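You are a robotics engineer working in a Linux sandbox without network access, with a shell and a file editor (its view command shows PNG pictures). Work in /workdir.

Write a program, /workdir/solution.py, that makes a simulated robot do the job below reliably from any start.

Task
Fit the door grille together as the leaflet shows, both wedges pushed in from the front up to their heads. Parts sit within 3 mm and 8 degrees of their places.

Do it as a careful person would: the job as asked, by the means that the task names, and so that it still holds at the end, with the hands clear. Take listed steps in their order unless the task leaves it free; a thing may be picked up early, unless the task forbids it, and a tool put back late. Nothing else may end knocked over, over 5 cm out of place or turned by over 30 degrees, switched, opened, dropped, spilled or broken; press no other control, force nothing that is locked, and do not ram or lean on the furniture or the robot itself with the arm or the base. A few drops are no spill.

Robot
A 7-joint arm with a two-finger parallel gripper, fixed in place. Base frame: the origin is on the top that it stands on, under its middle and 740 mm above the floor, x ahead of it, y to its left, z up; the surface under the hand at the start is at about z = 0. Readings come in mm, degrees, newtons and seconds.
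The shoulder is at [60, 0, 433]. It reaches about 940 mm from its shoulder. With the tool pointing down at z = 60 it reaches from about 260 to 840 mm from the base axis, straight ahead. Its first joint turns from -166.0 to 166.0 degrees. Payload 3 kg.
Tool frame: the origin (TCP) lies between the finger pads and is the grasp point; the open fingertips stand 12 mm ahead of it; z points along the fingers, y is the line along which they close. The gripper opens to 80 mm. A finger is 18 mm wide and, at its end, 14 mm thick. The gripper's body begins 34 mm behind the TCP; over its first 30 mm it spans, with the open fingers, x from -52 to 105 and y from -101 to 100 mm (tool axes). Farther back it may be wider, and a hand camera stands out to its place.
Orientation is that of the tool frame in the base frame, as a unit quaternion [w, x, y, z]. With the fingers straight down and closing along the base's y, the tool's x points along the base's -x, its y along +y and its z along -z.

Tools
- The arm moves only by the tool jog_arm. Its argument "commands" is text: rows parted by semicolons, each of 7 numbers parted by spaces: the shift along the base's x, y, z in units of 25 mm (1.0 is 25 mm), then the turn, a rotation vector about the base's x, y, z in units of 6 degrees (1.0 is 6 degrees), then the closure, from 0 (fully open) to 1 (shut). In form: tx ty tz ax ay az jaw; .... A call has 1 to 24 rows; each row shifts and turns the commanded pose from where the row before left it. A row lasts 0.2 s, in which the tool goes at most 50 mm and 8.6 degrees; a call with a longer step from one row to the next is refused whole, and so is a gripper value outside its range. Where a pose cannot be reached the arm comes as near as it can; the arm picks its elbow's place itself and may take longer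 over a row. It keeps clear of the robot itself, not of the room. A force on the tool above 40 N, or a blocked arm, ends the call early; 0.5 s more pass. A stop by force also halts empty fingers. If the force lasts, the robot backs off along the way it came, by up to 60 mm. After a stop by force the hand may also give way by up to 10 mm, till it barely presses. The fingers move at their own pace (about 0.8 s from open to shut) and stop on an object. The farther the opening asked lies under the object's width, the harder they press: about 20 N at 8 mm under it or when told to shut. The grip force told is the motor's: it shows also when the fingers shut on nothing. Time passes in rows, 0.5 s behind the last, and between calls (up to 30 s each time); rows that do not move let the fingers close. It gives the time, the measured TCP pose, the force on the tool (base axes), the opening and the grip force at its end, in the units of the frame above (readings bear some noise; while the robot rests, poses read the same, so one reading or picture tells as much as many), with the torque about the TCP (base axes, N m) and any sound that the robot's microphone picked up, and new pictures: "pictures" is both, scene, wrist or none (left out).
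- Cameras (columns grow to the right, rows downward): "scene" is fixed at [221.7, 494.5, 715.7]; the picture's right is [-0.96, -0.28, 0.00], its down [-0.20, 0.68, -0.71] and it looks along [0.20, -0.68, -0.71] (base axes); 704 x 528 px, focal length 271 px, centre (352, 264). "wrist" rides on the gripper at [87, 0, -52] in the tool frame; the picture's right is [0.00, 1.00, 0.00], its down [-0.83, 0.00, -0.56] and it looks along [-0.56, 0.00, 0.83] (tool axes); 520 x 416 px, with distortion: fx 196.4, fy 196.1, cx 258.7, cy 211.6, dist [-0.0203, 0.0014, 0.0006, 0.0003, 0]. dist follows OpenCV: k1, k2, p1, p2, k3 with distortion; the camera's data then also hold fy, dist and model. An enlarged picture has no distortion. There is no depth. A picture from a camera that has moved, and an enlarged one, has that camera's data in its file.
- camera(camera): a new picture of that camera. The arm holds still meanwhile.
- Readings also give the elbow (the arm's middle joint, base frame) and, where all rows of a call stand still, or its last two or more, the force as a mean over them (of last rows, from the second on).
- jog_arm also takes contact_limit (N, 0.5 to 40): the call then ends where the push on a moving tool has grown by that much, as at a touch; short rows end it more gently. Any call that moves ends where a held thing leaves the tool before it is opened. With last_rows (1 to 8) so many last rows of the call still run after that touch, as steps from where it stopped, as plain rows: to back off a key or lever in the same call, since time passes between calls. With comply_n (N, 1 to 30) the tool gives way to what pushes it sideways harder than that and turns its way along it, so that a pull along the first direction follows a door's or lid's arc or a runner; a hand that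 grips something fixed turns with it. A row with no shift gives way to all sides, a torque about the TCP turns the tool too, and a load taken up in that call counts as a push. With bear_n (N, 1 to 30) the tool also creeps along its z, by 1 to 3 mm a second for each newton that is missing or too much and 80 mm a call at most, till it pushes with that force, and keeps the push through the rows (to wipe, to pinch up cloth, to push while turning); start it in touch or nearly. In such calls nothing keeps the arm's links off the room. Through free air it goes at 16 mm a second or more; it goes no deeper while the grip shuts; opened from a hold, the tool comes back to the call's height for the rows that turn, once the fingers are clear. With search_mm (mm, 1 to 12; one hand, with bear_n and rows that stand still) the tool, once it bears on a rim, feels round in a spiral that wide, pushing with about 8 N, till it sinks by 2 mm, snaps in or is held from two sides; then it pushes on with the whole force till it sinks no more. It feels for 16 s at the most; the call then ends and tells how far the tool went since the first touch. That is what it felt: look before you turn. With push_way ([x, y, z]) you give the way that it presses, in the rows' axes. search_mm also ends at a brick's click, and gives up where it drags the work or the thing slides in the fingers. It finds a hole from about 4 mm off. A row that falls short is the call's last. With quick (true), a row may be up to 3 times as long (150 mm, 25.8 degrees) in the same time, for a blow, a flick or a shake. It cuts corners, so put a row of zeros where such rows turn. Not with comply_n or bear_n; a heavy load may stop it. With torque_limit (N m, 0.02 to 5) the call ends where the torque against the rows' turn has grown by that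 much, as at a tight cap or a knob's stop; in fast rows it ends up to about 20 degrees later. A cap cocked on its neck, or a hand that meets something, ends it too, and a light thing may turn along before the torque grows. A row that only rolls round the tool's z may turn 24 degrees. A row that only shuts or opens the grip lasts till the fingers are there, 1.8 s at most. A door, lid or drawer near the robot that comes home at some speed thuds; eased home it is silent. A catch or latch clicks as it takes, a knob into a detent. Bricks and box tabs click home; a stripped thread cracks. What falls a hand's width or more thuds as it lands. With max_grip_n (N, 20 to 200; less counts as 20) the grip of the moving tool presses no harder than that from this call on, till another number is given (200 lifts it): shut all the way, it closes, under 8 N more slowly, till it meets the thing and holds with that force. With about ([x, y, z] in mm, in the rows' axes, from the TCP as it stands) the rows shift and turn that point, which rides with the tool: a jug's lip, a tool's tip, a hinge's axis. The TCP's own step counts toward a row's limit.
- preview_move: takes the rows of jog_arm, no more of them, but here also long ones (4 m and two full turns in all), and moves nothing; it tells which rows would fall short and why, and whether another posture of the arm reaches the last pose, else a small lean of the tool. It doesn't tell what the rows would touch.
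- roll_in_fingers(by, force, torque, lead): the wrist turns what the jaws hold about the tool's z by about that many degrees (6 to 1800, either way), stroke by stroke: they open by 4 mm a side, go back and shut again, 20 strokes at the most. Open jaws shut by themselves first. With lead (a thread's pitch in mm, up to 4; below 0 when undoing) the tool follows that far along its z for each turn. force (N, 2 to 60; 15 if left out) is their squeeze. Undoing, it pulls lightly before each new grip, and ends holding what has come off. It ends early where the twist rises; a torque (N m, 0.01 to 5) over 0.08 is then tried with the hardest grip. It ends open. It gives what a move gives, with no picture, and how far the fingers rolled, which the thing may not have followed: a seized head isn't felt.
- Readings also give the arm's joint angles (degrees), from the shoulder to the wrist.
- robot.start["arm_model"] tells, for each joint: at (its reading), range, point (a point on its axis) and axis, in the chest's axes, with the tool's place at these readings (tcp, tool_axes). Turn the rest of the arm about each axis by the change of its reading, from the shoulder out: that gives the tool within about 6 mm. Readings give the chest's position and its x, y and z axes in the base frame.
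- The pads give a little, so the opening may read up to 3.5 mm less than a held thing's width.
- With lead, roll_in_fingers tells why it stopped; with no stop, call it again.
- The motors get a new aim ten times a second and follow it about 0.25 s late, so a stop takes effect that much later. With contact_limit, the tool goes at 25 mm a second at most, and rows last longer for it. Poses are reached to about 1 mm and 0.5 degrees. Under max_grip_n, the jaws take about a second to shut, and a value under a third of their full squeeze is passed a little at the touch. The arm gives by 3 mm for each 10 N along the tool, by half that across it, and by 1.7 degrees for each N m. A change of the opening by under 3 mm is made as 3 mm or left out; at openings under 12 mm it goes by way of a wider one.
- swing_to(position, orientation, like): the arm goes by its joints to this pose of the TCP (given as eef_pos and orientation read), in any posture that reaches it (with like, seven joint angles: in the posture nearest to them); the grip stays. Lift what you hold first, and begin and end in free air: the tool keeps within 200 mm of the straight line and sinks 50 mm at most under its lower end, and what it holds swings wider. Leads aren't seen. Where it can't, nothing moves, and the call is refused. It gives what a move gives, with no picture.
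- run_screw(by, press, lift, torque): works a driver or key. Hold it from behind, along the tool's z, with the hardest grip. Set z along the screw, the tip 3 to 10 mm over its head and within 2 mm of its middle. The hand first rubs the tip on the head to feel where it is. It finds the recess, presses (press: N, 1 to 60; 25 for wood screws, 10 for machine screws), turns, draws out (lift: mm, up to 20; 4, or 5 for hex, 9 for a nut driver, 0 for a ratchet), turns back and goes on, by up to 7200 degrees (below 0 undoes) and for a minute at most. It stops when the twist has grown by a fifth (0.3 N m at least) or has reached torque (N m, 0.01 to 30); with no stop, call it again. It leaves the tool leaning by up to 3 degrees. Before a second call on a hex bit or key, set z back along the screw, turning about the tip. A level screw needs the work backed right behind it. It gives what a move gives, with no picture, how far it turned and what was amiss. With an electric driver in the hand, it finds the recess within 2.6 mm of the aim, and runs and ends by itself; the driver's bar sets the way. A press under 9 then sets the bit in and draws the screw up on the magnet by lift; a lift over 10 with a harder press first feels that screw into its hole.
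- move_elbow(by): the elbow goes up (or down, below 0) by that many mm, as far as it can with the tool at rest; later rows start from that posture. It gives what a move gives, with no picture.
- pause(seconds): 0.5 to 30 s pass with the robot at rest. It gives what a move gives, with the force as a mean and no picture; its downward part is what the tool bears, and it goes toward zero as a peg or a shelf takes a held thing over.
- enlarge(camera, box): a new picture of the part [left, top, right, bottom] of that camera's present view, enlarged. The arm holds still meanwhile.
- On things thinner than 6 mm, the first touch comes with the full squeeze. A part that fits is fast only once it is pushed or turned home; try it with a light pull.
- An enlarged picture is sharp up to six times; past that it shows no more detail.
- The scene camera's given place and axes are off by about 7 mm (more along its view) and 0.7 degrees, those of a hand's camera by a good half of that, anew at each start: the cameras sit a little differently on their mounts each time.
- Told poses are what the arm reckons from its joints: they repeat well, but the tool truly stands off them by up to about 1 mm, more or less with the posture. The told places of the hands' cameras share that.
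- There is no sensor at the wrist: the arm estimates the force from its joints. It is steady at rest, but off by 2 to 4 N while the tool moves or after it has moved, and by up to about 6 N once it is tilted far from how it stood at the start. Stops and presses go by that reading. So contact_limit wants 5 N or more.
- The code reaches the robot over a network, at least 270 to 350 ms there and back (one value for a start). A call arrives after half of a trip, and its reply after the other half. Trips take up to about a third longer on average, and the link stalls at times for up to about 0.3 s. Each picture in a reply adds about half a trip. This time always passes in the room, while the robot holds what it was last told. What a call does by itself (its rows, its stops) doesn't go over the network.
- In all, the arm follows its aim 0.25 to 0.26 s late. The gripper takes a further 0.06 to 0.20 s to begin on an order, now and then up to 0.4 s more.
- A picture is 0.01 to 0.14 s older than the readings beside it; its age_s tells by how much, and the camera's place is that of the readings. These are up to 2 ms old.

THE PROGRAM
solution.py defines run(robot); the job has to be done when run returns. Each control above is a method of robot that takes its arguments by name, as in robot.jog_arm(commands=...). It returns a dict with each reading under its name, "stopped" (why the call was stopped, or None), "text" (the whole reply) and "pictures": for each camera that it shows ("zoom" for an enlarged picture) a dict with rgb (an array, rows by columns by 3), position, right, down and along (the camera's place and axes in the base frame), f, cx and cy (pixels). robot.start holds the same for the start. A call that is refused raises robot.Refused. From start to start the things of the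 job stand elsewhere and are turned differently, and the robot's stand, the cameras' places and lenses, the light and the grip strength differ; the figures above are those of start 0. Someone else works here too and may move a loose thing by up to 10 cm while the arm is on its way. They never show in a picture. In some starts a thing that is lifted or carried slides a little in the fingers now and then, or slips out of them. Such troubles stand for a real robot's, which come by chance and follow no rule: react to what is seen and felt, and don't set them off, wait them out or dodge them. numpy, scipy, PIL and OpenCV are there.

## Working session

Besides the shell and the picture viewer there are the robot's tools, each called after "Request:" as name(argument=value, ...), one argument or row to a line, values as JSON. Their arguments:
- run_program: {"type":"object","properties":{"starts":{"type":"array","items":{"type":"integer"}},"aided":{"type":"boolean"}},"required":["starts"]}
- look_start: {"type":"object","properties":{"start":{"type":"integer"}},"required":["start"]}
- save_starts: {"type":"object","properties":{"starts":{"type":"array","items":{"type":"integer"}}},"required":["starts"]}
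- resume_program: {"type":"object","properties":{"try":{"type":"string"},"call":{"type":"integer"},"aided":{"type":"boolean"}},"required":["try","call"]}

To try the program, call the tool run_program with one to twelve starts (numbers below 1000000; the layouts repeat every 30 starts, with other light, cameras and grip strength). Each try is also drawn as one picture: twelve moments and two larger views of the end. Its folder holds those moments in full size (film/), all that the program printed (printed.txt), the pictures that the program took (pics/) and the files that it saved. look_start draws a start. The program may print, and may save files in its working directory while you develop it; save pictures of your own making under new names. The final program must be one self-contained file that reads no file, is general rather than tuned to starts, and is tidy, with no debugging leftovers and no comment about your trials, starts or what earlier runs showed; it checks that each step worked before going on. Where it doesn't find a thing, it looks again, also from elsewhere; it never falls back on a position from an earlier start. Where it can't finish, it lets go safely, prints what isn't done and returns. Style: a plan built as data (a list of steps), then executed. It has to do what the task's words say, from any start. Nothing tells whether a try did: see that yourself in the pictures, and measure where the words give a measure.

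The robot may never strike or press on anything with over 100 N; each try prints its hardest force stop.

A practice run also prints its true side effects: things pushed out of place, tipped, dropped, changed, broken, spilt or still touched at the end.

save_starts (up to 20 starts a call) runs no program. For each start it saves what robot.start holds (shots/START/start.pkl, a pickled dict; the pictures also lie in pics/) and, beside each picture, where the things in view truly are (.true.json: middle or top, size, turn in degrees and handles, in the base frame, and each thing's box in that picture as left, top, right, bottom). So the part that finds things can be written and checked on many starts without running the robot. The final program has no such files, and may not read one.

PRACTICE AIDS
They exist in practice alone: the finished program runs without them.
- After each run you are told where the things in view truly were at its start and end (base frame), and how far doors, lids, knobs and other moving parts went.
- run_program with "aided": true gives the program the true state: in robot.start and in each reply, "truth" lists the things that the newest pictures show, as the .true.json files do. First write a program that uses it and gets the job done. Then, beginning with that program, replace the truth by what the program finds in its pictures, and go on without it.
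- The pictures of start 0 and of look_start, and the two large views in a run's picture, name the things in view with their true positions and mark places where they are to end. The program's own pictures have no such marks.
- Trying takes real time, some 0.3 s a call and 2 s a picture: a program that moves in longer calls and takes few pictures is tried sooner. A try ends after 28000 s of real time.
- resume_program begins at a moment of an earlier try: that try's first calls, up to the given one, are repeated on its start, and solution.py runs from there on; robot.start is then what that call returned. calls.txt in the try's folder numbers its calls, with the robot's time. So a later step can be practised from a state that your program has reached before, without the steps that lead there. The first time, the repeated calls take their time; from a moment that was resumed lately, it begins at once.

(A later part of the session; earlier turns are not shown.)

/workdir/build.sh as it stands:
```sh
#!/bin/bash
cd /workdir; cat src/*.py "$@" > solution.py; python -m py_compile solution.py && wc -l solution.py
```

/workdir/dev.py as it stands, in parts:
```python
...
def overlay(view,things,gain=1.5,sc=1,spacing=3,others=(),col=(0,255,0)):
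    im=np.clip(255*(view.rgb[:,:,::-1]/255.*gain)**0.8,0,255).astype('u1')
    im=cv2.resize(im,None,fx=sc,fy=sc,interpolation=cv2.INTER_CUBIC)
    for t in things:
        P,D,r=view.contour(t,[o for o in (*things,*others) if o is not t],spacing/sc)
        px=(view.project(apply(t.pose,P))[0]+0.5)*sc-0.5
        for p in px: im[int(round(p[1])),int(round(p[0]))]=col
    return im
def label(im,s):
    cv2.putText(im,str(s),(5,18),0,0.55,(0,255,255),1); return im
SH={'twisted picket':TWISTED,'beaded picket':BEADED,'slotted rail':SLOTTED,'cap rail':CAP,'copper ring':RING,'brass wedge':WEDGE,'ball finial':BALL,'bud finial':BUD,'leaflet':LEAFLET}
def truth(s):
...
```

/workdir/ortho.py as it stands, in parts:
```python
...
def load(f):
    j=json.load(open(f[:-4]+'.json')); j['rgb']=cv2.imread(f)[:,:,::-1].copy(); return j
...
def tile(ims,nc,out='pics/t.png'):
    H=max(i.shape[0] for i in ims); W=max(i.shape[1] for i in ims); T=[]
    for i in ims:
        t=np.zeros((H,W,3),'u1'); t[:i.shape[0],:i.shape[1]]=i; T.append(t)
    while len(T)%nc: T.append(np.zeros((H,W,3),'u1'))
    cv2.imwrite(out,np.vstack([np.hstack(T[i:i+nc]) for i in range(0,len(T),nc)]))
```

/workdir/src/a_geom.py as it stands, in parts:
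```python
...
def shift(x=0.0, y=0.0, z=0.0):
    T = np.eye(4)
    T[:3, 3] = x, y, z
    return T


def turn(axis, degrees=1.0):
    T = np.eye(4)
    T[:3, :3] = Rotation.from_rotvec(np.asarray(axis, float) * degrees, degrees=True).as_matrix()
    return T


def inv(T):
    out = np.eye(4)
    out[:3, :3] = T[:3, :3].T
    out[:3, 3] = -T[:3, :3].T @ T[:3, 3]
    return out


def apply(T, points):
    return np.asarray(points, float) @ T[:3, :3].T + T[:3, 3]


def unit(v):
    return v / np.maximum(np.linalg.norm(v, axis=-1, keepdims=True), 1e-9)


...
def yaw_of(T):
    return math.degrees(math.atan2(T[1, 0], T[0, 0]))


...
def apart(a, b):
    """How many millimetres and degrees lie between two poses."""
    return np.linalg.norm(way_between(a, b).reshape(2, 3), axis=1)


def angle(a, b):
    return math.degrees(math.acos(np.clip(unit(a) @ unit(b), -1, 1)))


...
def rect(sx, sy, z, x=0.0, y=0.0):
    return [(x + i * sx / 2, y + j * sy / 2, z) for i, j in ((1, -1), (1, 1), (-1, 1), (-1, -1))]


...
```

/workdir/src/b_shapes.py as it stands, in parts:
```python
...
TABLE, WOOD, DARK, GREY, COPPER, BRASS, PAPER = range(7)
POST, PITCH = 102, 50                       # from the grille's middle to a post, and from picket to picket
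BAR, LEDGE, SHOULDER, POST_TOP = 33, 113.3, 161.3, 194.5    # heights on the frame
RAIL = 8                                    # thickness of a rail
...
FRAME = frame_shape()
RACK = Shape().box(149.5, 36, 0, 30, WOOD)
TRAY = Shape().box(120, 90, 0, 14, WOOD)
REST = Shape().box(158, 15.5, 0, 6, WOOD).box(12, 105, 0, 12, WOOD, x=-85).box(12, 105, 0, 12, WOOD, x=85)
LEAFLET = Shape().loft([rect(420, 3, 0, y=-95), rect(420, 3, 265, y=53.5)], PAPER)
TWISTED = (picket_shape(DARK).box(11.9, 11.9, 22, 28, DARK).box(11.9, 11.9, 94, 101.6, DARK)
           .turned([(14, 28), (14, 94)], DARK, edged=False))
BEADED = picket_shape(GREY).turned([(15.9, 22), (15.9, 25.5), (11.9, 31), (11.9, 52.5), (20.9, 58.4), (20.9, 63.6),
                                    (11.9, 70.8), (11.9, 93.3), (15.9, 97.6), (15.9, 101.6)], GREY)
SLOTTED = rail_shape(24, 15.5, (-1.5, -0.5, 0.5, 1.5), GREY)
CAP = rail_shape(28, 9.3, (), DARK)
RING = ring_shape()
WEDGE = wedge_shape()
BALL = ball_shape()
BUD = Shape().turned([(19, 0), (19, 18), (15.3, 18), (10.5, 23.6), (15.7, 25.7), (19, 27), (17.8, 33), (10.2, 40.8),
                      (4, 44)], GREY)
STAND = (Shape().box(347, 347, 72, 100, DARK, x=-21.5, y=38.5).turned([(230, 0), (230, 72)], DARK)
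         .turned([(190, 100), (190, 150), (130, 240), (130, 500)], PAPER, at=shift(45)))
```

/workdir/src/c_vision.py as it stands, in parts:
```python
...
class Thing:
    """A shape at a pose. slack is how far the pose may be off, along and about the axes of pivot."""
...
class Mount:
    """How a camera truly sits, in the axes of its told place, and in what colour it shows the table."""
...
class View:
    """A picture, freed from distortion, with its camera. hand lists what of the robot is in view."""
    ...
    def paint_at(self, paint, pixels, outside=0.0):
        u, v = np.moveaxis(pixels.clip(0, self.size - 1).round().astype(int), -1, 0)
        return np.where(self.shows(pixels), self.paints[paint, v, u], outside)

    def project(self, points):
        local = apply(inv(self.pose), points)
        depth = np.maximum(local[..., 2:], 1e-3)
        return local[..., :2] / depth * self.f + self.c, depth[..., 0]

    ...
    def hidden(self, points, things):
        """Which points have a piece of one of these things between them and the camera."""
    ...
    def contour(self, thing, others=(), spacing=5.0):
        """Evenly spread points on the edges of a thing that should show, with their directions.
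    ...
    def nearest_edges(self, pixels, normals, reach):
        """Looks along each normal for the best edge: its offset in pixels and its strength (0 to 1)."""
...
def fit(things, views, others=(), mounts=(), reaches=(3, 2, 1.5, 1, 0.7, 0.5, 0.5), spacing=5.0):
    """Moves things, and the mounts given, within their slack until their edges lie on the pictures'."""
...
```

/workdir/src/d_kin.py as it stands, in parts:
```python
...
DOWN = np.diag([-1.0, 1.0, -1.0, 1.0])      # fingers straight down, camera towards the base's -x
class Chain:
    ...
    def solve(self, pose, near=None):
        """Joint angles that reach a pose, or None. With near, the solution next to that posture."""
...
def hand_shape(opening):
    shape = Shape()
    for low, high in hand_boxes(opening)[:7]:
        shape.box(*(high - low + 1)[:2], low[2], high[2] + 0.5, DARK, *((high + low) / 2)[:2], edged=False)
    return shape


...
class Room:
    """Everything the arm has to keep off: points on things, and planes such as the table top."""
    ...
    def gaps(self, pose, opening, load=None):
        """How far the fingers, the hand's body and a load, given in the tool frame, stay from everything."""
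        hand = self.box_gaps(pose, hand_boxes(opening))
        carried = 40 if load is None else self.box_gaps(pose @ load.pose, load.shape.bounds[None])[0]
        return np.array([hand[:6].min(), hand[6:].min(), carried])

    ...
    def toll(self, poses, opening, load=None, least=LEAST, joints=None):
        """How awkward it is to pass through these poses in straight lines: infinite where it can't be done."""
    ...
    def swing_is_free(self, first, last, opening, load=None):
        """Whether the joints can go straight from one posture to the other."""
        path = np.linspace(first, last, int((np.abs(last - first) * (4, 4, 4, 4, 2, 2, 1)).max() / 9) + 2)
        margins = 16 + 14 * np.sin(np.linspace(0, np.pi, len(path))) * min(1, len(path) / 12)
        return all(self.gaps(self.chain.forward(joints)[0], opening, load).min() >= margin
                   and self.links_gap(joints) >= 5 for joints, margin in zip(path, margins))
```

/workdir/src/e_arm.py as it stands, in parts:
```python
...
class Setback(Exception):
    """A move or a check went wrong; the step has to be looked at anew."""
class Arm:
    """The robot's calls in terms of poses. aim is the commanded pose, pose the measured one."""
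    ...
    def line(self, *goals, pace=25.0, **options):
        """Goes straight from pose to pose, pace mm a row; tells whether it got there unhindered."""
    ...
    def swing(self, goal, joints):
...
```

```bash
cd /workdir && cat > src/f_find.py <<'EOF'


# ---------------------------------------------------------------------------
# Finding things anywhere in a picture
# ---------------------------------------------------------------------------

class Rest:
    """A way in which a shape may stand or lie, at some height over the table.

    period is the turn about the vertical after which it looks the same, lean how far it may be tilted."""

    def __init__(self, shape, period, rotation=np.eye(4), height=0.0, lean=0.1):
        corners = apply(rotation, shape.corners)
        self.shape, self.period, self.height, self.lean = shape, period, height, lean
        self.pose = shift(*-(corners.min(0) + corners.max(0))[:2] / 2, height - corners[:, 2].min()) @ rotation
        self.span = np.linalg.norm(apply(self.pose, shape.corners)[:, :2], axis=1).max()
        self.step = float(np.clip(self.span / 25, 2.5, 8))

    def thing(self, name, place):
        """The shape resting at a place on the table, free to slide and turn there."""
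        slack = (5, 5, 0.1 + self.lean / 2, self.lean, self.lean, 10 if self.period else 0)
        return Thing(name, self.shape, place @ self.pose, slack, inv(self.pose))

    @cached_property
    def marks(self):
        """Points of the shape that show from above, their paints, and points just beside it."""
        skin = self.shape.skin
        upward = skin[:, 1] @ self.pose[2, :3]
        shows = upward > -0.2
        for _, planes in self.shape.pieces:
            shows &= (skin.sum(1) @ planes[:, :3].T + planes[:, 3]).max(1) > 0
        weight = np.cumsum(shows * (upward + 0.5))
        chosen = np.searchsorted(weight, np.linspace(0.01, 0.99, 60) * weight[-1])
        corners = apply(self.pose, self.shape.corners)
        hull = corners[ConvexHull(corners[:, :2]).vertices]
        way = np.r_[0, np.cumsum(np.linalg.norm((np.roll(hull, -1, 0) - hull)[:, :2], axis=1))]
        at = np.linspace(0, way[-1], 36, endpoint=False)
        rim = np.transpose([np.interp(at, way[:-1], column, period=way[-1]) for column in hull.T])
        outward = unit(np.cross(np.roll(rim, -1, 0) - np.roll(rim, 1, 0), Z))
        return apply(self.pose, skin[chosen, 0]), self.shape.paint[chosen], rim + (1.5 + 1.2 * self.step) * outward


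def grid(centre, radius, step):
    """Points on a level disc."""
    offsets = np.mgrid[-radius:radius + 1:step, -radius:radius + 1:step, 0:1].reshape(3, -1).T
    return centre + offsets[np.linalg.norm(offsets, axis=1) <= radius]


def commonest_colours(view, points):
    """Up to three colours that cover the most of these points."""
    pixels = view.project(points)[0]
    u, v = pixels[view.shows(pixels)].round().astype(int).T
    colours, found = view.colours[v, u], []
    while len(found) < 3 and len(colours) > 20:
        distance = (((colours[:, None] - colours[::4]) / (0.15, 0.015, 0.02)) ** 2).sum(2)
        alike = distance[:, (distance < 1).sum(0).argmax()] < 5
        found.append(np.median(colours[alike], 0))
        colours = colours[~alike]
    return found


def proposals(view, rest, places, heading, count):
    """Scores and places on the table where a resting shape's paints suit the picture best."""
    points, paints, beside = rest.marks
    main = np.bincount(paints).argmax()
    inner = points[paints == main]
    inner = inner[np.argsort(np.linalg.norm(inner[:, :2], axis=1))[:2]]
    for probes, paint, least in ((inner[:1] * Z, TABLE, -1),
                                 (np.concatenate([apply(turn(Z, a), inner) for a in range(0, 360, 90)]), main, 0.4)):
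        places = places[view.paint_at(paint, view.project(places[:, None] + probes)[0], -1).max(1) > least]
    if not len(places):
        return []
    turns = math.ceil(math.radians(rest.period) * rest.span / (2 * rest.step)) or 1
    yaws = heading + np.linspace(0, rest.period, turns, endpoint=False)
    scores = np.zeros((len(places), turns))
    for k, yaw in enumerate(yaws):
        on, off = (view.project(places[:, None] + apply(turn(Z, yaw), p))[0] for p in (points, beside))
        scores[:, k] = (view.paint_at(paints, on, 0.4).mean(1)
                        - (0.5 * view.paint_at(main, off, 0.5) - 0.25 * view.paint_at(TABLE, off)).mean(1))
    best, found = scores.max(1), []
    while len(found) < count and best.max() > 0.3:
        i = best.argmax()
        found.append((best[i], shift(*places[i]) @ turn(Z, yaws[scores[i].argmax()])))
        best[np.linalg.norm(places - places[i], axis=1) < 8 + 2 * rest.step] = 0
    return found


def support(view, thing, others):
    """How well a picture bears out a thing's edges and its paints (0 to 1), and how much of it shows."""
    every = 1 + len(thing.shape.skin) // 500
    skin, paints = thing.shape.skin[::every], thing.shape.paint[::every]
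    points = apply(thing.pose, skin[:, 0])
    pixels = view.project(points)[0]
    if not view.shows(pixels).any():
        return 0.0, 0.0, 0.0
    facing = (unit(view.pose[:3, 3] - points) * (skin[:, 1] @ thing.pose[:3, :3].T)).sum(1).clip(0)
    facing *= ~view.hidden(points, [thing])
    seen = facing * view.shows(pixels) * ~view.hidden(points, others)
    edges, directions, rim = view.contour(thing, others, 3.0)
    if rim.sum() < 6 or not seen.any():
        return 0.0, 0.0, 0.0
    edges = apply(thing.pose, edges[rim])
    edge_pixels, normals = view.across(edges, directions[rim] @ thing.pose[:3, :3].T)
    reach = np.maximum(1.3 * view.f[0] / view.project(edges)[1], 1.8)
    offset, strength = view.nearest_edges(edge_pixels, normals, reach)
    return (np.mean(strength * np.maximum(1 - (offset / reach) ** 2, 0)),
            np.average(view.paint_at(paints, pixels), weights=seen), seen.sum() / facing.sum())


def verdict(thing, views, others):
    """How well several pictures bear a thing out (0 to 1); None if too little of it shows."""
    edges, paints, seen = np.transpose([support(view, thing, others) for view in views])
    return np.average(edges * paints, weights=seen ** 2) if seen.max() > 0.4 else None


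def overlaps(thing, other):
    """Whether a good part of a thing lies inside another."""
    if np.linalg.norm(thing.middle - other.middle) > sum(np.linalg.norm(np.ptp(t.shape.bounds, axis=0)) / 2
                                                        for t in (thing, other)):
        return False
    points = apply(inv(other.pose), thing.cloud)
    inside = [(points @ planes[:, :3].T + planes[:, 3]).max(1) < 0.5 for _, planes in other.shape.pieces]
    return np.any(inside, 0).mean() > 0.25
EOF
cat > src/g_kinds.py <<'EOF'


# ---------------------------------------------------------------------------
# The kinds of parts, how to hold them, and the plan
# ---------------------------------------------------------------------------

@dataclass(eq=False)
class Grip:
    """The tool's pose in a part's frame. A makeshift grip serves only to set the part down elsewhere."""
    pose: np.ndarray
    width: float
    cost: float = 0.0
    spare: float = 14.0
    makeshift: bool = False

    @property
    def opening(self):
        return self.width + self.spare


def grips(pad, yaws, tilts, width, cost=0.0, axes=np.eye(4), **how):
    """Grips with the pads' middle at a point, closing level at these yaws, tilted about the closing line."""
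    return [Grip(shift(*pad) @ axes @ turn(Z, yaw) @ turn(Y, tilt) @ DOWN @ shift(z=-3.5), width,
                 cost + abs(tilt) / 20, **how) for yaw in yaws for tilt in tilts]


def both_ways(*values):
    return [sign * value for value in values for sign in (1, -1)]


@dataclass(eq=False)
class Kind:
    """rests: the usual ways to be found; fallen: the ways to lie after a fall."""
    name: str
    shape: Shape
    rests: list
    fallen: list = ()
    grips: list = ()
    turns: tuple = (0,)         # turns about its own z that suit its seat
    entries: tuple = ()         # shifts off its seat at which it is checked on its way in
    push: float = 10.0          # newtons to press it home with
    depth: float = 8.0          # how far it has to rise to come out of its holder
    drop: float = 0.0           # how far it slides down to its seat by itself


ROUND = range(0, 360, 15)


def picket_kind(name, shape, turns):
    holds = (grips((0, 0, 156.5), ROUND, [0, *both_ways(10, 20, 30)], 10, spare=16)
             + grips((0, 0, 114), ROUND, both_ways(45, 60, 75, 90), 10, 2))
    return Kind(name, shape, [Rest(shape, 0, height=8, lean=0.6)], [Rest(shape, 360, turn(Y, 90), lean=2)], holds,
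                turns, [Z * 48, Z * 28], depth=28)


def rail_kind(name, shape, width, hover, drop):
    holds = (grips((0, 0, 7.5), (0, 180), [0], width, spare=12) + grips((0, 0, 9.8), (0, 180), [0], width, 1, spare=12)
             + grips((0, 0, 13), (0, 180), both_ways(10), width, 2, spare=12))
    for roll in both_ways(15, 25, 35, 45, 55):
        across = width * math.cos(math.radians(roll)) + RAIL * abs(math.sin(math.radians(roll)))
        holds += grips(np.array([0, 0, RAIL / 2]) + apply(turn(X, roll), Z * 1.5), (0, 180), [0], across, 2,
                       turn(X, roll), makeshift=True)
    rests = [Rest(shape, 180, height=12), Rest(shape, 360, turn(X, 40), lean=5)]
    return Kind(name, shape, rests, [Rest(shape, 180)], holds, (0, 180), [Z * (hover + 16), Z * hover], drop=drop)


def finial_kind(name, shape):
    holds = (grips((0, 0, 10.5), ROUND, [0], 19) + grips((0, 0, 13.8), ROUND, both_ways(15, 30, 45, 60), 19)
             + grips((0, 0, 9.5), ROUND, both_ways(45, 60, 75, 90), 19, 1))
    return Kind(name, shape, [Rest(shape, 0)], [Rest(shape, 360, turn(Y, 90), lean=3)], holds, ROUND,
                [Z * 40, Z * 21])


TWISTED_PICKET = picket_kind("twisted picket", TWISTED, (0, 90, 180, 270))
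BEADED_PICKET = picket_kind("beaded picket", BEADED, ROUND)
SLOTTED_RAIL = rail_kind("slotted rail", SLOTTED, 24, POST_TOP - LEDGE + 5, 35)
CAP_RAIL = rail_kind("cap rail", CAP, 28, POST_TOP - SHOULDER + 5, 0)
BALL_FINIAL = finial_kind("ball finial", BALL)
BUD_FINIAL = finial_kind("bud finial", BUD)
COPPER_RING = Kind(
    "copper ring", RING, [Rest(RING, 180, height=7, lean=0.6)], [Rest(RING, 360, turn(X, 90), lean=1)],
    grips((0, 0, 43.5), (0, 180), [0, *both_ways(6)], 8.2, spare=16),
    (0, 180), [Z * 84, Z * 13], depth=14)
BRASS_WEDGE = Kind(
    "brass wedge", WEDGE, [Rest(WEDGE, 360)], [Rest(WEDGE, 360, turn(Y, a), lean=2) for a in (90, -90, 180)],
    grips((0, -17.5, 10.5), (90, 270), [0], 12) + grips((0, -19.5, 14), (90, 270), both_ways(15, 30, 45, 60), 12)
    + grips((0, 0, 9.8), (0, 180), [0], 50, 2, spare=12, makeshift=True)
    + grips((0, 0, 13.6), (0, 180), both_ways(45), 50, 1, spare=12, makeshift=True),
    (0,), [np.array([0, -42, 22]), np.array([0, -36, 1.5])], push=20)

GRILLE_FRAME = Kind("frame", FRAME, [Rest(FRAME, 180)])
LEAFLET_STAND = Kind("leaflet", LEAFLET, [Rest(LEAFLET, 360)])
HOLDERS = [Kind("picket rack", RACK, [Rest(RACK, 180)]), Kind("ring tray", TRAY, [Rest(TRAY, 180)]),
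           Kind("rail rest", REST, [Rest(REST, 180)])]


@dataclass(eq=False)
class Step:
    """One part goes to a seat, given in the frame of the thing that takes it."""
    what: str
    kind: Kind
    onto: Kind
    seat: tuple


TOP = SHOULDER + RAIL
PLAN = [
    Step("left twisted picket", TWISTED_PICKET, GRILLE_FRAME, (-PITCH, 0, BAR - 22)),
    Step("right twisted picket", TWISTED_PICKET, GRILLE_FRAME, (PITCH, 0, BAR - 22)),
    Step("beaded picket", BEADED_PICKET, GRILLE_FRAME, (0, 0, BAR - 22)),
    Step("slotted rail", SLOTTED_RAIL, GRILLE_FRAME, (0, 0, LEDGE)),
    *(Step(f"copper ring {k + 1}", COPPER_RING, SLOTTED_RAIL, ((k - 1.5) * PITCH, 0, 1)) for k in range(4)),
    Step("cap rail", CAP_RAIL, GRILLE_FRAME, (0, 0, SHOULDER)),
    Step("left wedge", BRASS_WEDGE, GRILLE_FRAME, (-POST, 1.35, TOP)),
    Step("right wedge", BRASS_WEDGE, GRILLE_FRAME, (POST, 1.35, TOP)),
    Step("left ball finial", BALL_FINIAL, GRILLE_FRAME, (-PITCH, 0, TOP)),
    Step("right ball finial", BALL_FINIAL, GRILLE_FRAME, (PITCH, 0, TOP)),
    Step("bud finial", BUD_FINIAL, GRILLE_FRAME, (0, 0, TOP)),
]
EOF
cat > src/h_bench.py <<'EOF'


# ---------------------------------------------------------------------------
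# The bench: what stands where, and how to get about between it all
# ---------------------------------------------------------------------------

FOUND, STILL_THERE = 0.26, 0.17             # verdicts that a new find and a known thing have to reach
REACH = 880


class Bench:
    def __init__(self, arm):
        self.arm = arm
        self.things = [Thing("stand", STAND, np.eye(4))]
        self.loose = []                     # those of the things that are parts still to be fitted
        self.held = None                    # the part in the fingers, in the tool frame
        self.base = np.eye(4)               # the table under the frame, with -y to the front
        self.planes = [(0, 0, 1, -280)]     # until the bench is known, the hand stays high
        self.cells = grid(np.zeros(3), REACH, 10)
        self.bare = np.zeros(len(self.cells), bool)

    def named(self, name):
        return [thing for thing in self.things if thing.name == name]

    def without(self, *left_out):
        return [thing for thing in self.things if thing not in left_out]

    def forget(self, thing):
        self.things, self.loose = self.without(thing), [part for part in self.loose if part is not thing]

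    def room(self, things=None):
        clouds = [thing.cloud for thing in (self.things if things is None else things)]
        return Room(self.arm.chain, np.concatenate(clouds), self.planes)

    # -- getting about --

    def climbs(self, room, pose, joints=None):
        """Ever longer ways from a pose up into free air, each with the posture at its end."""
        way, opening = [pose], self.arm.opening
        least = np.minimum(Room.LEAST, room.gaps(pose, opening, self.held) - 0.5)
        joints = self.arm.chain.solve(pose, joints)
        if joints is not None:
            yield way, joints
        for _ in range(8):
            out = (way[-1][:3, 3] - self.arm.chain.points[0]) * (1, 1, 0)
            ease = unit(out) * np.sign(480 - np.linalg.norm(out))
            for step in (Z * 45, -way[-1][:3, 2] * 45, (Z + ease) * 35, ease * 45):
                higher = shift(*step) @ way[-1]
                if room.toll([way[-1], higher][joints is None:], opening, self.held, least, joints) < 8:
                    break
            else:
                return
            way, joints = [*way, higher], self.arm.chain.solve(higher, joints)
            yield way, joints

    def route(self, goal):
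        """A way up, the posture to swing to and a way down to a goal; None if there is none."""
        arm, room = self.arm, self.room()
        if room.toll([goal], arm.opening, self.held) == math.inf:
            return None
        if ((apart(arm.aim, goal) < (120, 20)).all()
                and room.toll([arm.aim, goal], arm.opening, self.held, np.full(3, 8), arm.joints) < 3):
            return [goal], None, []
        ends = product(self.climbs(room, arm.aim, arm.joints), self.climbs(room, goal))
        for (up, first), (down, last) in sorted(ends, key=lambda pair: len(pair[0][0]) + len(pair[1][0])):
            if room.swing_is_free(first, last, arm.opening, self.held):
                return up[1:], last, down[::-1]
        return None

    def follow(self, route):
        up, joints, down = route
        if not (self.arm.line(*up) and (joints is None or self.arm.swing(down[0], joints))
                and self.arm.line(*(down[1:] or down))):
            raise Setback("the arm was stopped on its way")

    def travel(self, goal):
        route = self.route(goal)
        if route is None:
            raise Setback("there is no free way")
        self.follow(route)

    # -- looking --

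    def look_at(self, points, bearing=90.0, slant=25.0, distance=420.0):
        """A picture of some points, as nearly as can be along a bearing (90: from the front) and a slant."""
        arm, middle = self.arm, (points.min(0) + points.max(0)) / 2
        sight = apply(turn(Z, yaw_of(self.base) + bearing) @ turn(Y, -slant), -Z)
        poses = [arm.facing(middle, distance + more, yaw_of(self.base) + yaw, tilt)
                 for yaw in range(0, 360, 45) for tilt in (-6, 9, 22, 34, 48, 62) for more in (0, 90)]
        room, costs = self.room(), []
        for pose in poses:
            arm.lens.told = pose @ arm.camera
            blocked = arm.lens.hidden(points[::1 + len(points) // 40] + Z, self.named("stand") + self.named("leaflet"))
            costs.append(angle(arm.lens.told[:3, 2], sight) + 0.3 * angle(pose[:3, 2], -Z) + 60 * blocked.mean()
                         + np.linalg.norm(arm.lens.told[:3, 3] - middle) / 12)
        for k in np.argsort(costs)[:60]:
            route = self.route(poses[k]) if room.toll([poses[k]], arm.opening, self.held) < 1 else None
            if route is not None:
                self.follow(route)
                return arm.view(points)
        return arm.view(points)

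    def note_bare_table(self, view):
        pixels = view.project(self.cells)[0]
        plain = np.flatnonzero(view.paint_at(TABLE, pixels) > 0.5)
        self.bare[plain[~view.hidden(self.cells[plain] + Z, self.things)]] = True
        for plane in self.planes[1:]:
            self.bare &= self.cells @ plane[:3] + plane[3] > 0

    def sightings(self, kind, rests, views, centre, radius, count):
        """Things of a kind that these pictures may show, each with its verdict."""
        seeds = []
        for rest in rests:
            places = grid(centre * (1, 1, 0) + self.base[2, 3] * Z, radius, rest.step)
            for view in views:
                seeds += [(score, rest, rest.thing(kind.name, place))
                          for score, place in proposals(view, rest, places, yaw_of(self.base), count + 4)]
        found, tried = [], []
        for score, rest, thing in sorted(seeds, key=lambda seed: -seed[0]):
            if (any(r is rest and (apart(thing.pose, pose) < (3 * rest.step, 25)).all() for r, pose in tried)
                    or any(overlaps(thing, other) for other in self.things)):
                continue
            tried.append((rest, thing.pose))
            showing = [view for view in views if support(view, thing, self.things)[2] > 0.3]
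            if showing:
                fit([thing], showing, self.things, reaches=np.array([2.2, 1.5, 1, 0.7, 0.5, 0.4]) * rest.step)
                found.append((math.sqrt(min(score, 1)) * (verdict(thing, showing, self.things) or 0), thing))
            if len(found) >= 3 * count + 3 * len(rests):
                break
        return found

    def find(self, wanted, views, centre, radius, fallen=False, least=FOUND):
        """Adds to the things the best sightings of the kinds listed, one for each entry; returns them."""
        sightings = [(score, kind, thing) for kind in dict.fromkeys(wanted) for score, thing in self.sightings(
            kind, [*kind.rests, *(kind.fallen if fallen else ())], views, centre, radius, wanted.count(kind))]
        wanted, found = list(wanted), []
        for score, kind, thing in sorted(sightings, key=lambda sighting: -sighting[0]):
            if score > least and kind in wanted and not any(
                    overlaps(thing, other) or overlaps(other, thing) for other in self.things):
                wanted.remove(kind)
                self.things.append(thing)
                found.append(thing)
        return found

    def find_parts(self, wanted, views, centre, radius, fallen=False):
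        """Finds parts, the long ones before those that could be taken for a piece of them."""
        for long in (True, False):
            kinds = [kind for kind in wanted if (np.ptp(kind.shape.bounds, axis=0).max() > 100) == long]
            self.loose += self.find(kinds, views, centre, radius, fallen)

    # -- getting to know the bench --

    def find_frame(self):
        arm = self.arm
        shoulder = arm.chain.points[0] * (1, 1, 0)
        above = shift(*shoulder) @ turn(Z, yaw_of(np.c_[arm.pose[:3, 3] - shoulder])) @ shift(380, 0, 520)
        for yaw, tilt in ((0, 15), (50, 5), (-50, 5), (0, -15)):
            self.travel(above @ turn(Z, yaw) @ turn(Y, tilt) @ DOWN)
            picture = arm.view()
            for colour in commonest_colours(picture, grid(arm.pose[:3, 3] * (0.7, 0.7, 0), 350, 12)):
                arm.mount.table_colour = colour
                picture.__dict__.pop("paints", None)
                found = self.find([GRILLE_FRAME], [picture], np.zeros(3), REACH - 150, least=0.22)
                if found:
                    return found[0], picture
        raise Setback("the frame of the grille is not to be seen")

    def calibrate(self, frame):
        """Measures the frame and the wrist camera's mount together, from several sides."""
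        self.base = frame.pose
        views = [self.look_at(frame.corners, bearing, slant, 340) for bearing, slant in
                 ((0, 30), (90, 20), (180, 25), (270, 25))]
        frame.slack = (10, 10, 1, 0.3, 0.3, 3)
        fit([frame], views, mounts=[self.arm.mount], reaches=(12, 10, 8, 8, 6, 6, 4, 4, 3, 2, 2, 1.5, 1, 1, 0.7, 0.7))
        if (verdict(frame, views, []) or 0) < 0.4:
            self.forget(frame)
            raise Setback("the frame could not be measured")
        self.base = shift(*frame.pose[:3, 3]) @ turn(Z, yaw_of(frame.pose))
        self.cells[:, 2] = self.base[2, 3]

    def find_front(self, frame):
        """Finds the leaflet, which stands behind the grille, and turns the frame's axes to suit."""
        views = []
        for bearing in (0, 180, 90, 270):
            views.append(self.look_at(grid(self.base[:3, 3], 480, 60), bearing, 10, 520))
            for leaflet in self.find([LEAFLET_STAND], views, self.base[:3, 3], 450):
                if (leaflet.middle - frame.middle) @ self.base[:3, 1] < 0:
                    frame.pose, self.base = frame.pose @ turn(Z, 180), self.base @ turn(Z, 180)
                back = self.base[:3, 1]
                self.planes = [(0, 0, 1, -self.base[2, 3]), np.r_[-back, (leaflet.corners @ back).max() + 20]]
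                return views
        raise Setback("the leaflet is not to be seen")

    def patches(self):
        """Squares that cover the table within reach, in rows along the grille."""
        local = apply(inv(self.base), self.cells[self.bare])
        square = np.floor(local[:, :2] / 280 + (0.5, 0.9)).astype(int)
        keys, counts = np.unique(square, axis=0, return_counts=True)
        keys = sorted(keys[counts > 90], key=lambda key: (key[1], key[0] * (-1) ** abs(key[1])))
        return [apply(self.base @ shift(*(key - (0, 0.4)) * 280), rect(330, 330, 0)) for key in keys]

    def survey(self, wanted, bearing, fallen):
        views = [self.look_at(patch, bearing) for patch in self.patches()]
        for view in views:
            self.note_bare_table(view)
        self.find_parts(wanted, views, self.base[:3, 3], 600, fallen)
        return views

    def explore(self, wanted):
        frame, overview = self.find_frame()
        self.calibrate(frame)
        for view in (overview, *self.find_front(frame)):
            self.note_bare_table(view)
        views = self.survey(wanted, 90, False)
        self.find(HOLDERS, views, self.base[:3, 3], 600, least=0.1)
EOF
cat > exp4.py <<'EOF'

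def run(robot):
    import pickle,time
    np.set_printoptions(precision=2,suppress=True,linewidth=200)
    arm=Arm(robot); bench=Bench(arm); log=[]; v0=arm.view
    def view(p=None):
        v=v0(p); log.append((arm.pose,v.told,arm.joints,arm.width)); return v
    arm.view=view
    try: bench.explore([s.kind for s in PLAN])
    except Setback as e: print('SETBACK',e)
    finally:
        pickle.dump((log,dict(mount=arm.mount.pose,colour=arm.mount.table_colour,base=bench.base,things=[(t.name,t.pose) for t in bench.things],bare=bench.bare,planes=bench.planes)),open('log.pkl','wb'))
    print(len(bench.loose),'parts',[t.name for t in bench.things if t not in bench.loose],'cpu',round(time.process_time()))
EOF
./build.sh exp4.py
```

```text
1168 solution.py
```

Request:
run_program(
  starts=[7],
)

```text
start 7: the program ran to its end; ended at 71 s after 36 calls; force stops 0; side effects: none; picture: runs/014_start7/film.png
truly, at the start (base frame, mm): twisted picket middle [815.0, 10.0, 95.0], turned 180.0 degrees; ball finial middle [469.0, -10.0, 21.0], turned -39.0 degrees; beaded picket middle [705.0, 10.0, 95.0], turned -180.0 degrees; bud finial middle [274.0, 19.0, 22.0], turned -63.0 degrees; twisted picket middle [760.0, 10.0, 95.0], turned 180.0 degrees; ball finial middle [176.0, 7.0, 21.0], turned 178.0 degrees; copper ring middle [790.0, 170.0, 29.0], turned 180.0 degrees; copper ring middle [790.0, 110.0, 29.0], turned 180.0 degrees; copper ring middle [710.0, 170.0, 29.0], turned 180.0 degrees; copper ring middle [710.0, 110.0, 29.0], turned 180.0 degrees; slotted rail middle [414.0, 117.0, 11.0], turned -179.0 degrees; cap rail middle [470.0, 207.0, 16.0], turned 180.0 degrees; brass wedge middle [309.0, 203.0, 10.0], turned 148.0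 degrees; brass wedge middle [199.0, 196.0, 10.0], turned -174.0 degrees; leaflet middle [585.0, -186.0, 133.0], turned 175.0 degrees
truly, at the end (base frame, mm): twisted picket middle [815.0, 10.0, 95.0], turned 180.0 degrees; ball finial middle [469.0, -10.0, 21.0], turned -39.0 degrees; beaded picket middle [705.0, 10.0, 95.0], turned -180.0 degrees; bud finial middle [274.0, 19.0, 22.0], turned -63.0 degrees; twisted picket middle [760.0, 10.0, 95.0], turned 180.0 degrees; ball finial middle [176.0, 7.0, 21.0], turned 178.0 degrees; copper ring middle [790.0, 170.0, 29.0], turned 180.0 degrees; copper ring middle [790.0, 110.0, 29.0], turned 180.0 degrees; copper ring middle [710.0, 170.0, 29.0], turned 180.0 degrees; copper ring middle [710.0, 110.0, 29.0], turned 180.0 degrees; slotted rail middle [414.0, 117.0, 11.0], turned -179.0 degrees; cap rail middle [470.0, 207.0, 16.0], turned 180.0 degrees; brass wedge middle [309.0, 203.0, 10.0], turned 148.0 degrees; brass wedge middle [199.0, 196.0, 10.0], turned -174.0 degrees; leaflet middle [585.0, -186.0, 133.0], turned 175.0 degrees; chain middle [945.0, -240.0, 25.0], turned -171.0 degrees
13 parts ['stand', 'frame', 'leaflet', 'picket rack'] cpu 53
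```

```bash
cd /workdir
cat > sv.py <<'EOF'
from dev import *
SHP=dict(SH,frame=FRAME,stand=STAND,**{'picket rack':RACK,'ring tray':TRAY,'rail rest':REST})
def load_run(d):
    log,W=pickle.load(open(d+'/log.pkl','rb')); M=Mount((4,4,4,.5,.5,.5),W['mount'],W['colour']); vs=[]
    fs=[f for f in sorted(glob.glob(d+'/pics/*.png')) if '/000_' not in f]
    for f,l in zip(fs,log):
        v=View(load(f),M); v.name=os.path.basename(f)[:-4]; v.tool=l[0]; v.hand=[Thing('hand',hand_shape(l[3]),l[0])]; vs.append(v)
    return vs,W,[Thing(n,SHP[n],p) for n,p in W['things']]
def compare(s,T):
    out=[]; G=truth(s); al={'rack':'picket rack','tray':'ring tray','rest':'rail rest'}
    for g in G:
        c=[t for t in T if t.name==al.get(g.name,g.name)]
        t=min(c,key=lambda t:np.linalg.norm(t.middle-g.middle)) if c else None
        d=np.linalg.norm(t.middle-g.middle) if c else 999
        if d>3.5 or (g.name=='brass wedge' and apart(t.pose,g.pose)[1]>5): out.append(f'{g.name} {d:.0f}')
    return out
if __name__=='__main__':
    d=sys.argv[1]; s=int(d.split('start')[1]); vs,W,T=load_run(d); print(compare(s,T))
    tile([cv2.resize(label(overlay(v,T[1:],gain=1.2),v.name),None,fx=.75,fy=.75,interpolation=cv2.INTER_AREA) for v in vs],4)
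EOF
python sv.py runs/014_start7; cat runs/014_start7/calls.txt | awk '{printf "%s:%s ",$2,substr($4,1,3)}'
```

```text
['rack 4', 'tray 999', 'rest 999', 'bud finial 999', 'slotted rail 17']
1.9:swi 3.0:jog 3.3:cam 7.1:swi 8.2:jog 8.5:enl 11.9:swi 12.9:jog 13.2:enl 16.7:swi 17.7:jog 18.1:enl 25.6:swi 26.7:jog 27.0:enl 30.9:swi 31.9:jog 32.2:cam 39.0:swi 40.1:jog 40.4:enl 43.7:swi 44.7:jog 45.1:enl 53.0:swi 54.0:jog 54.4:enl 60.1:swi 61.1:jog 61.5:enl 64.8:swi 65.9:jog 66.2:enl 69.3:swi 70.3:jog 70.7:enl 
```

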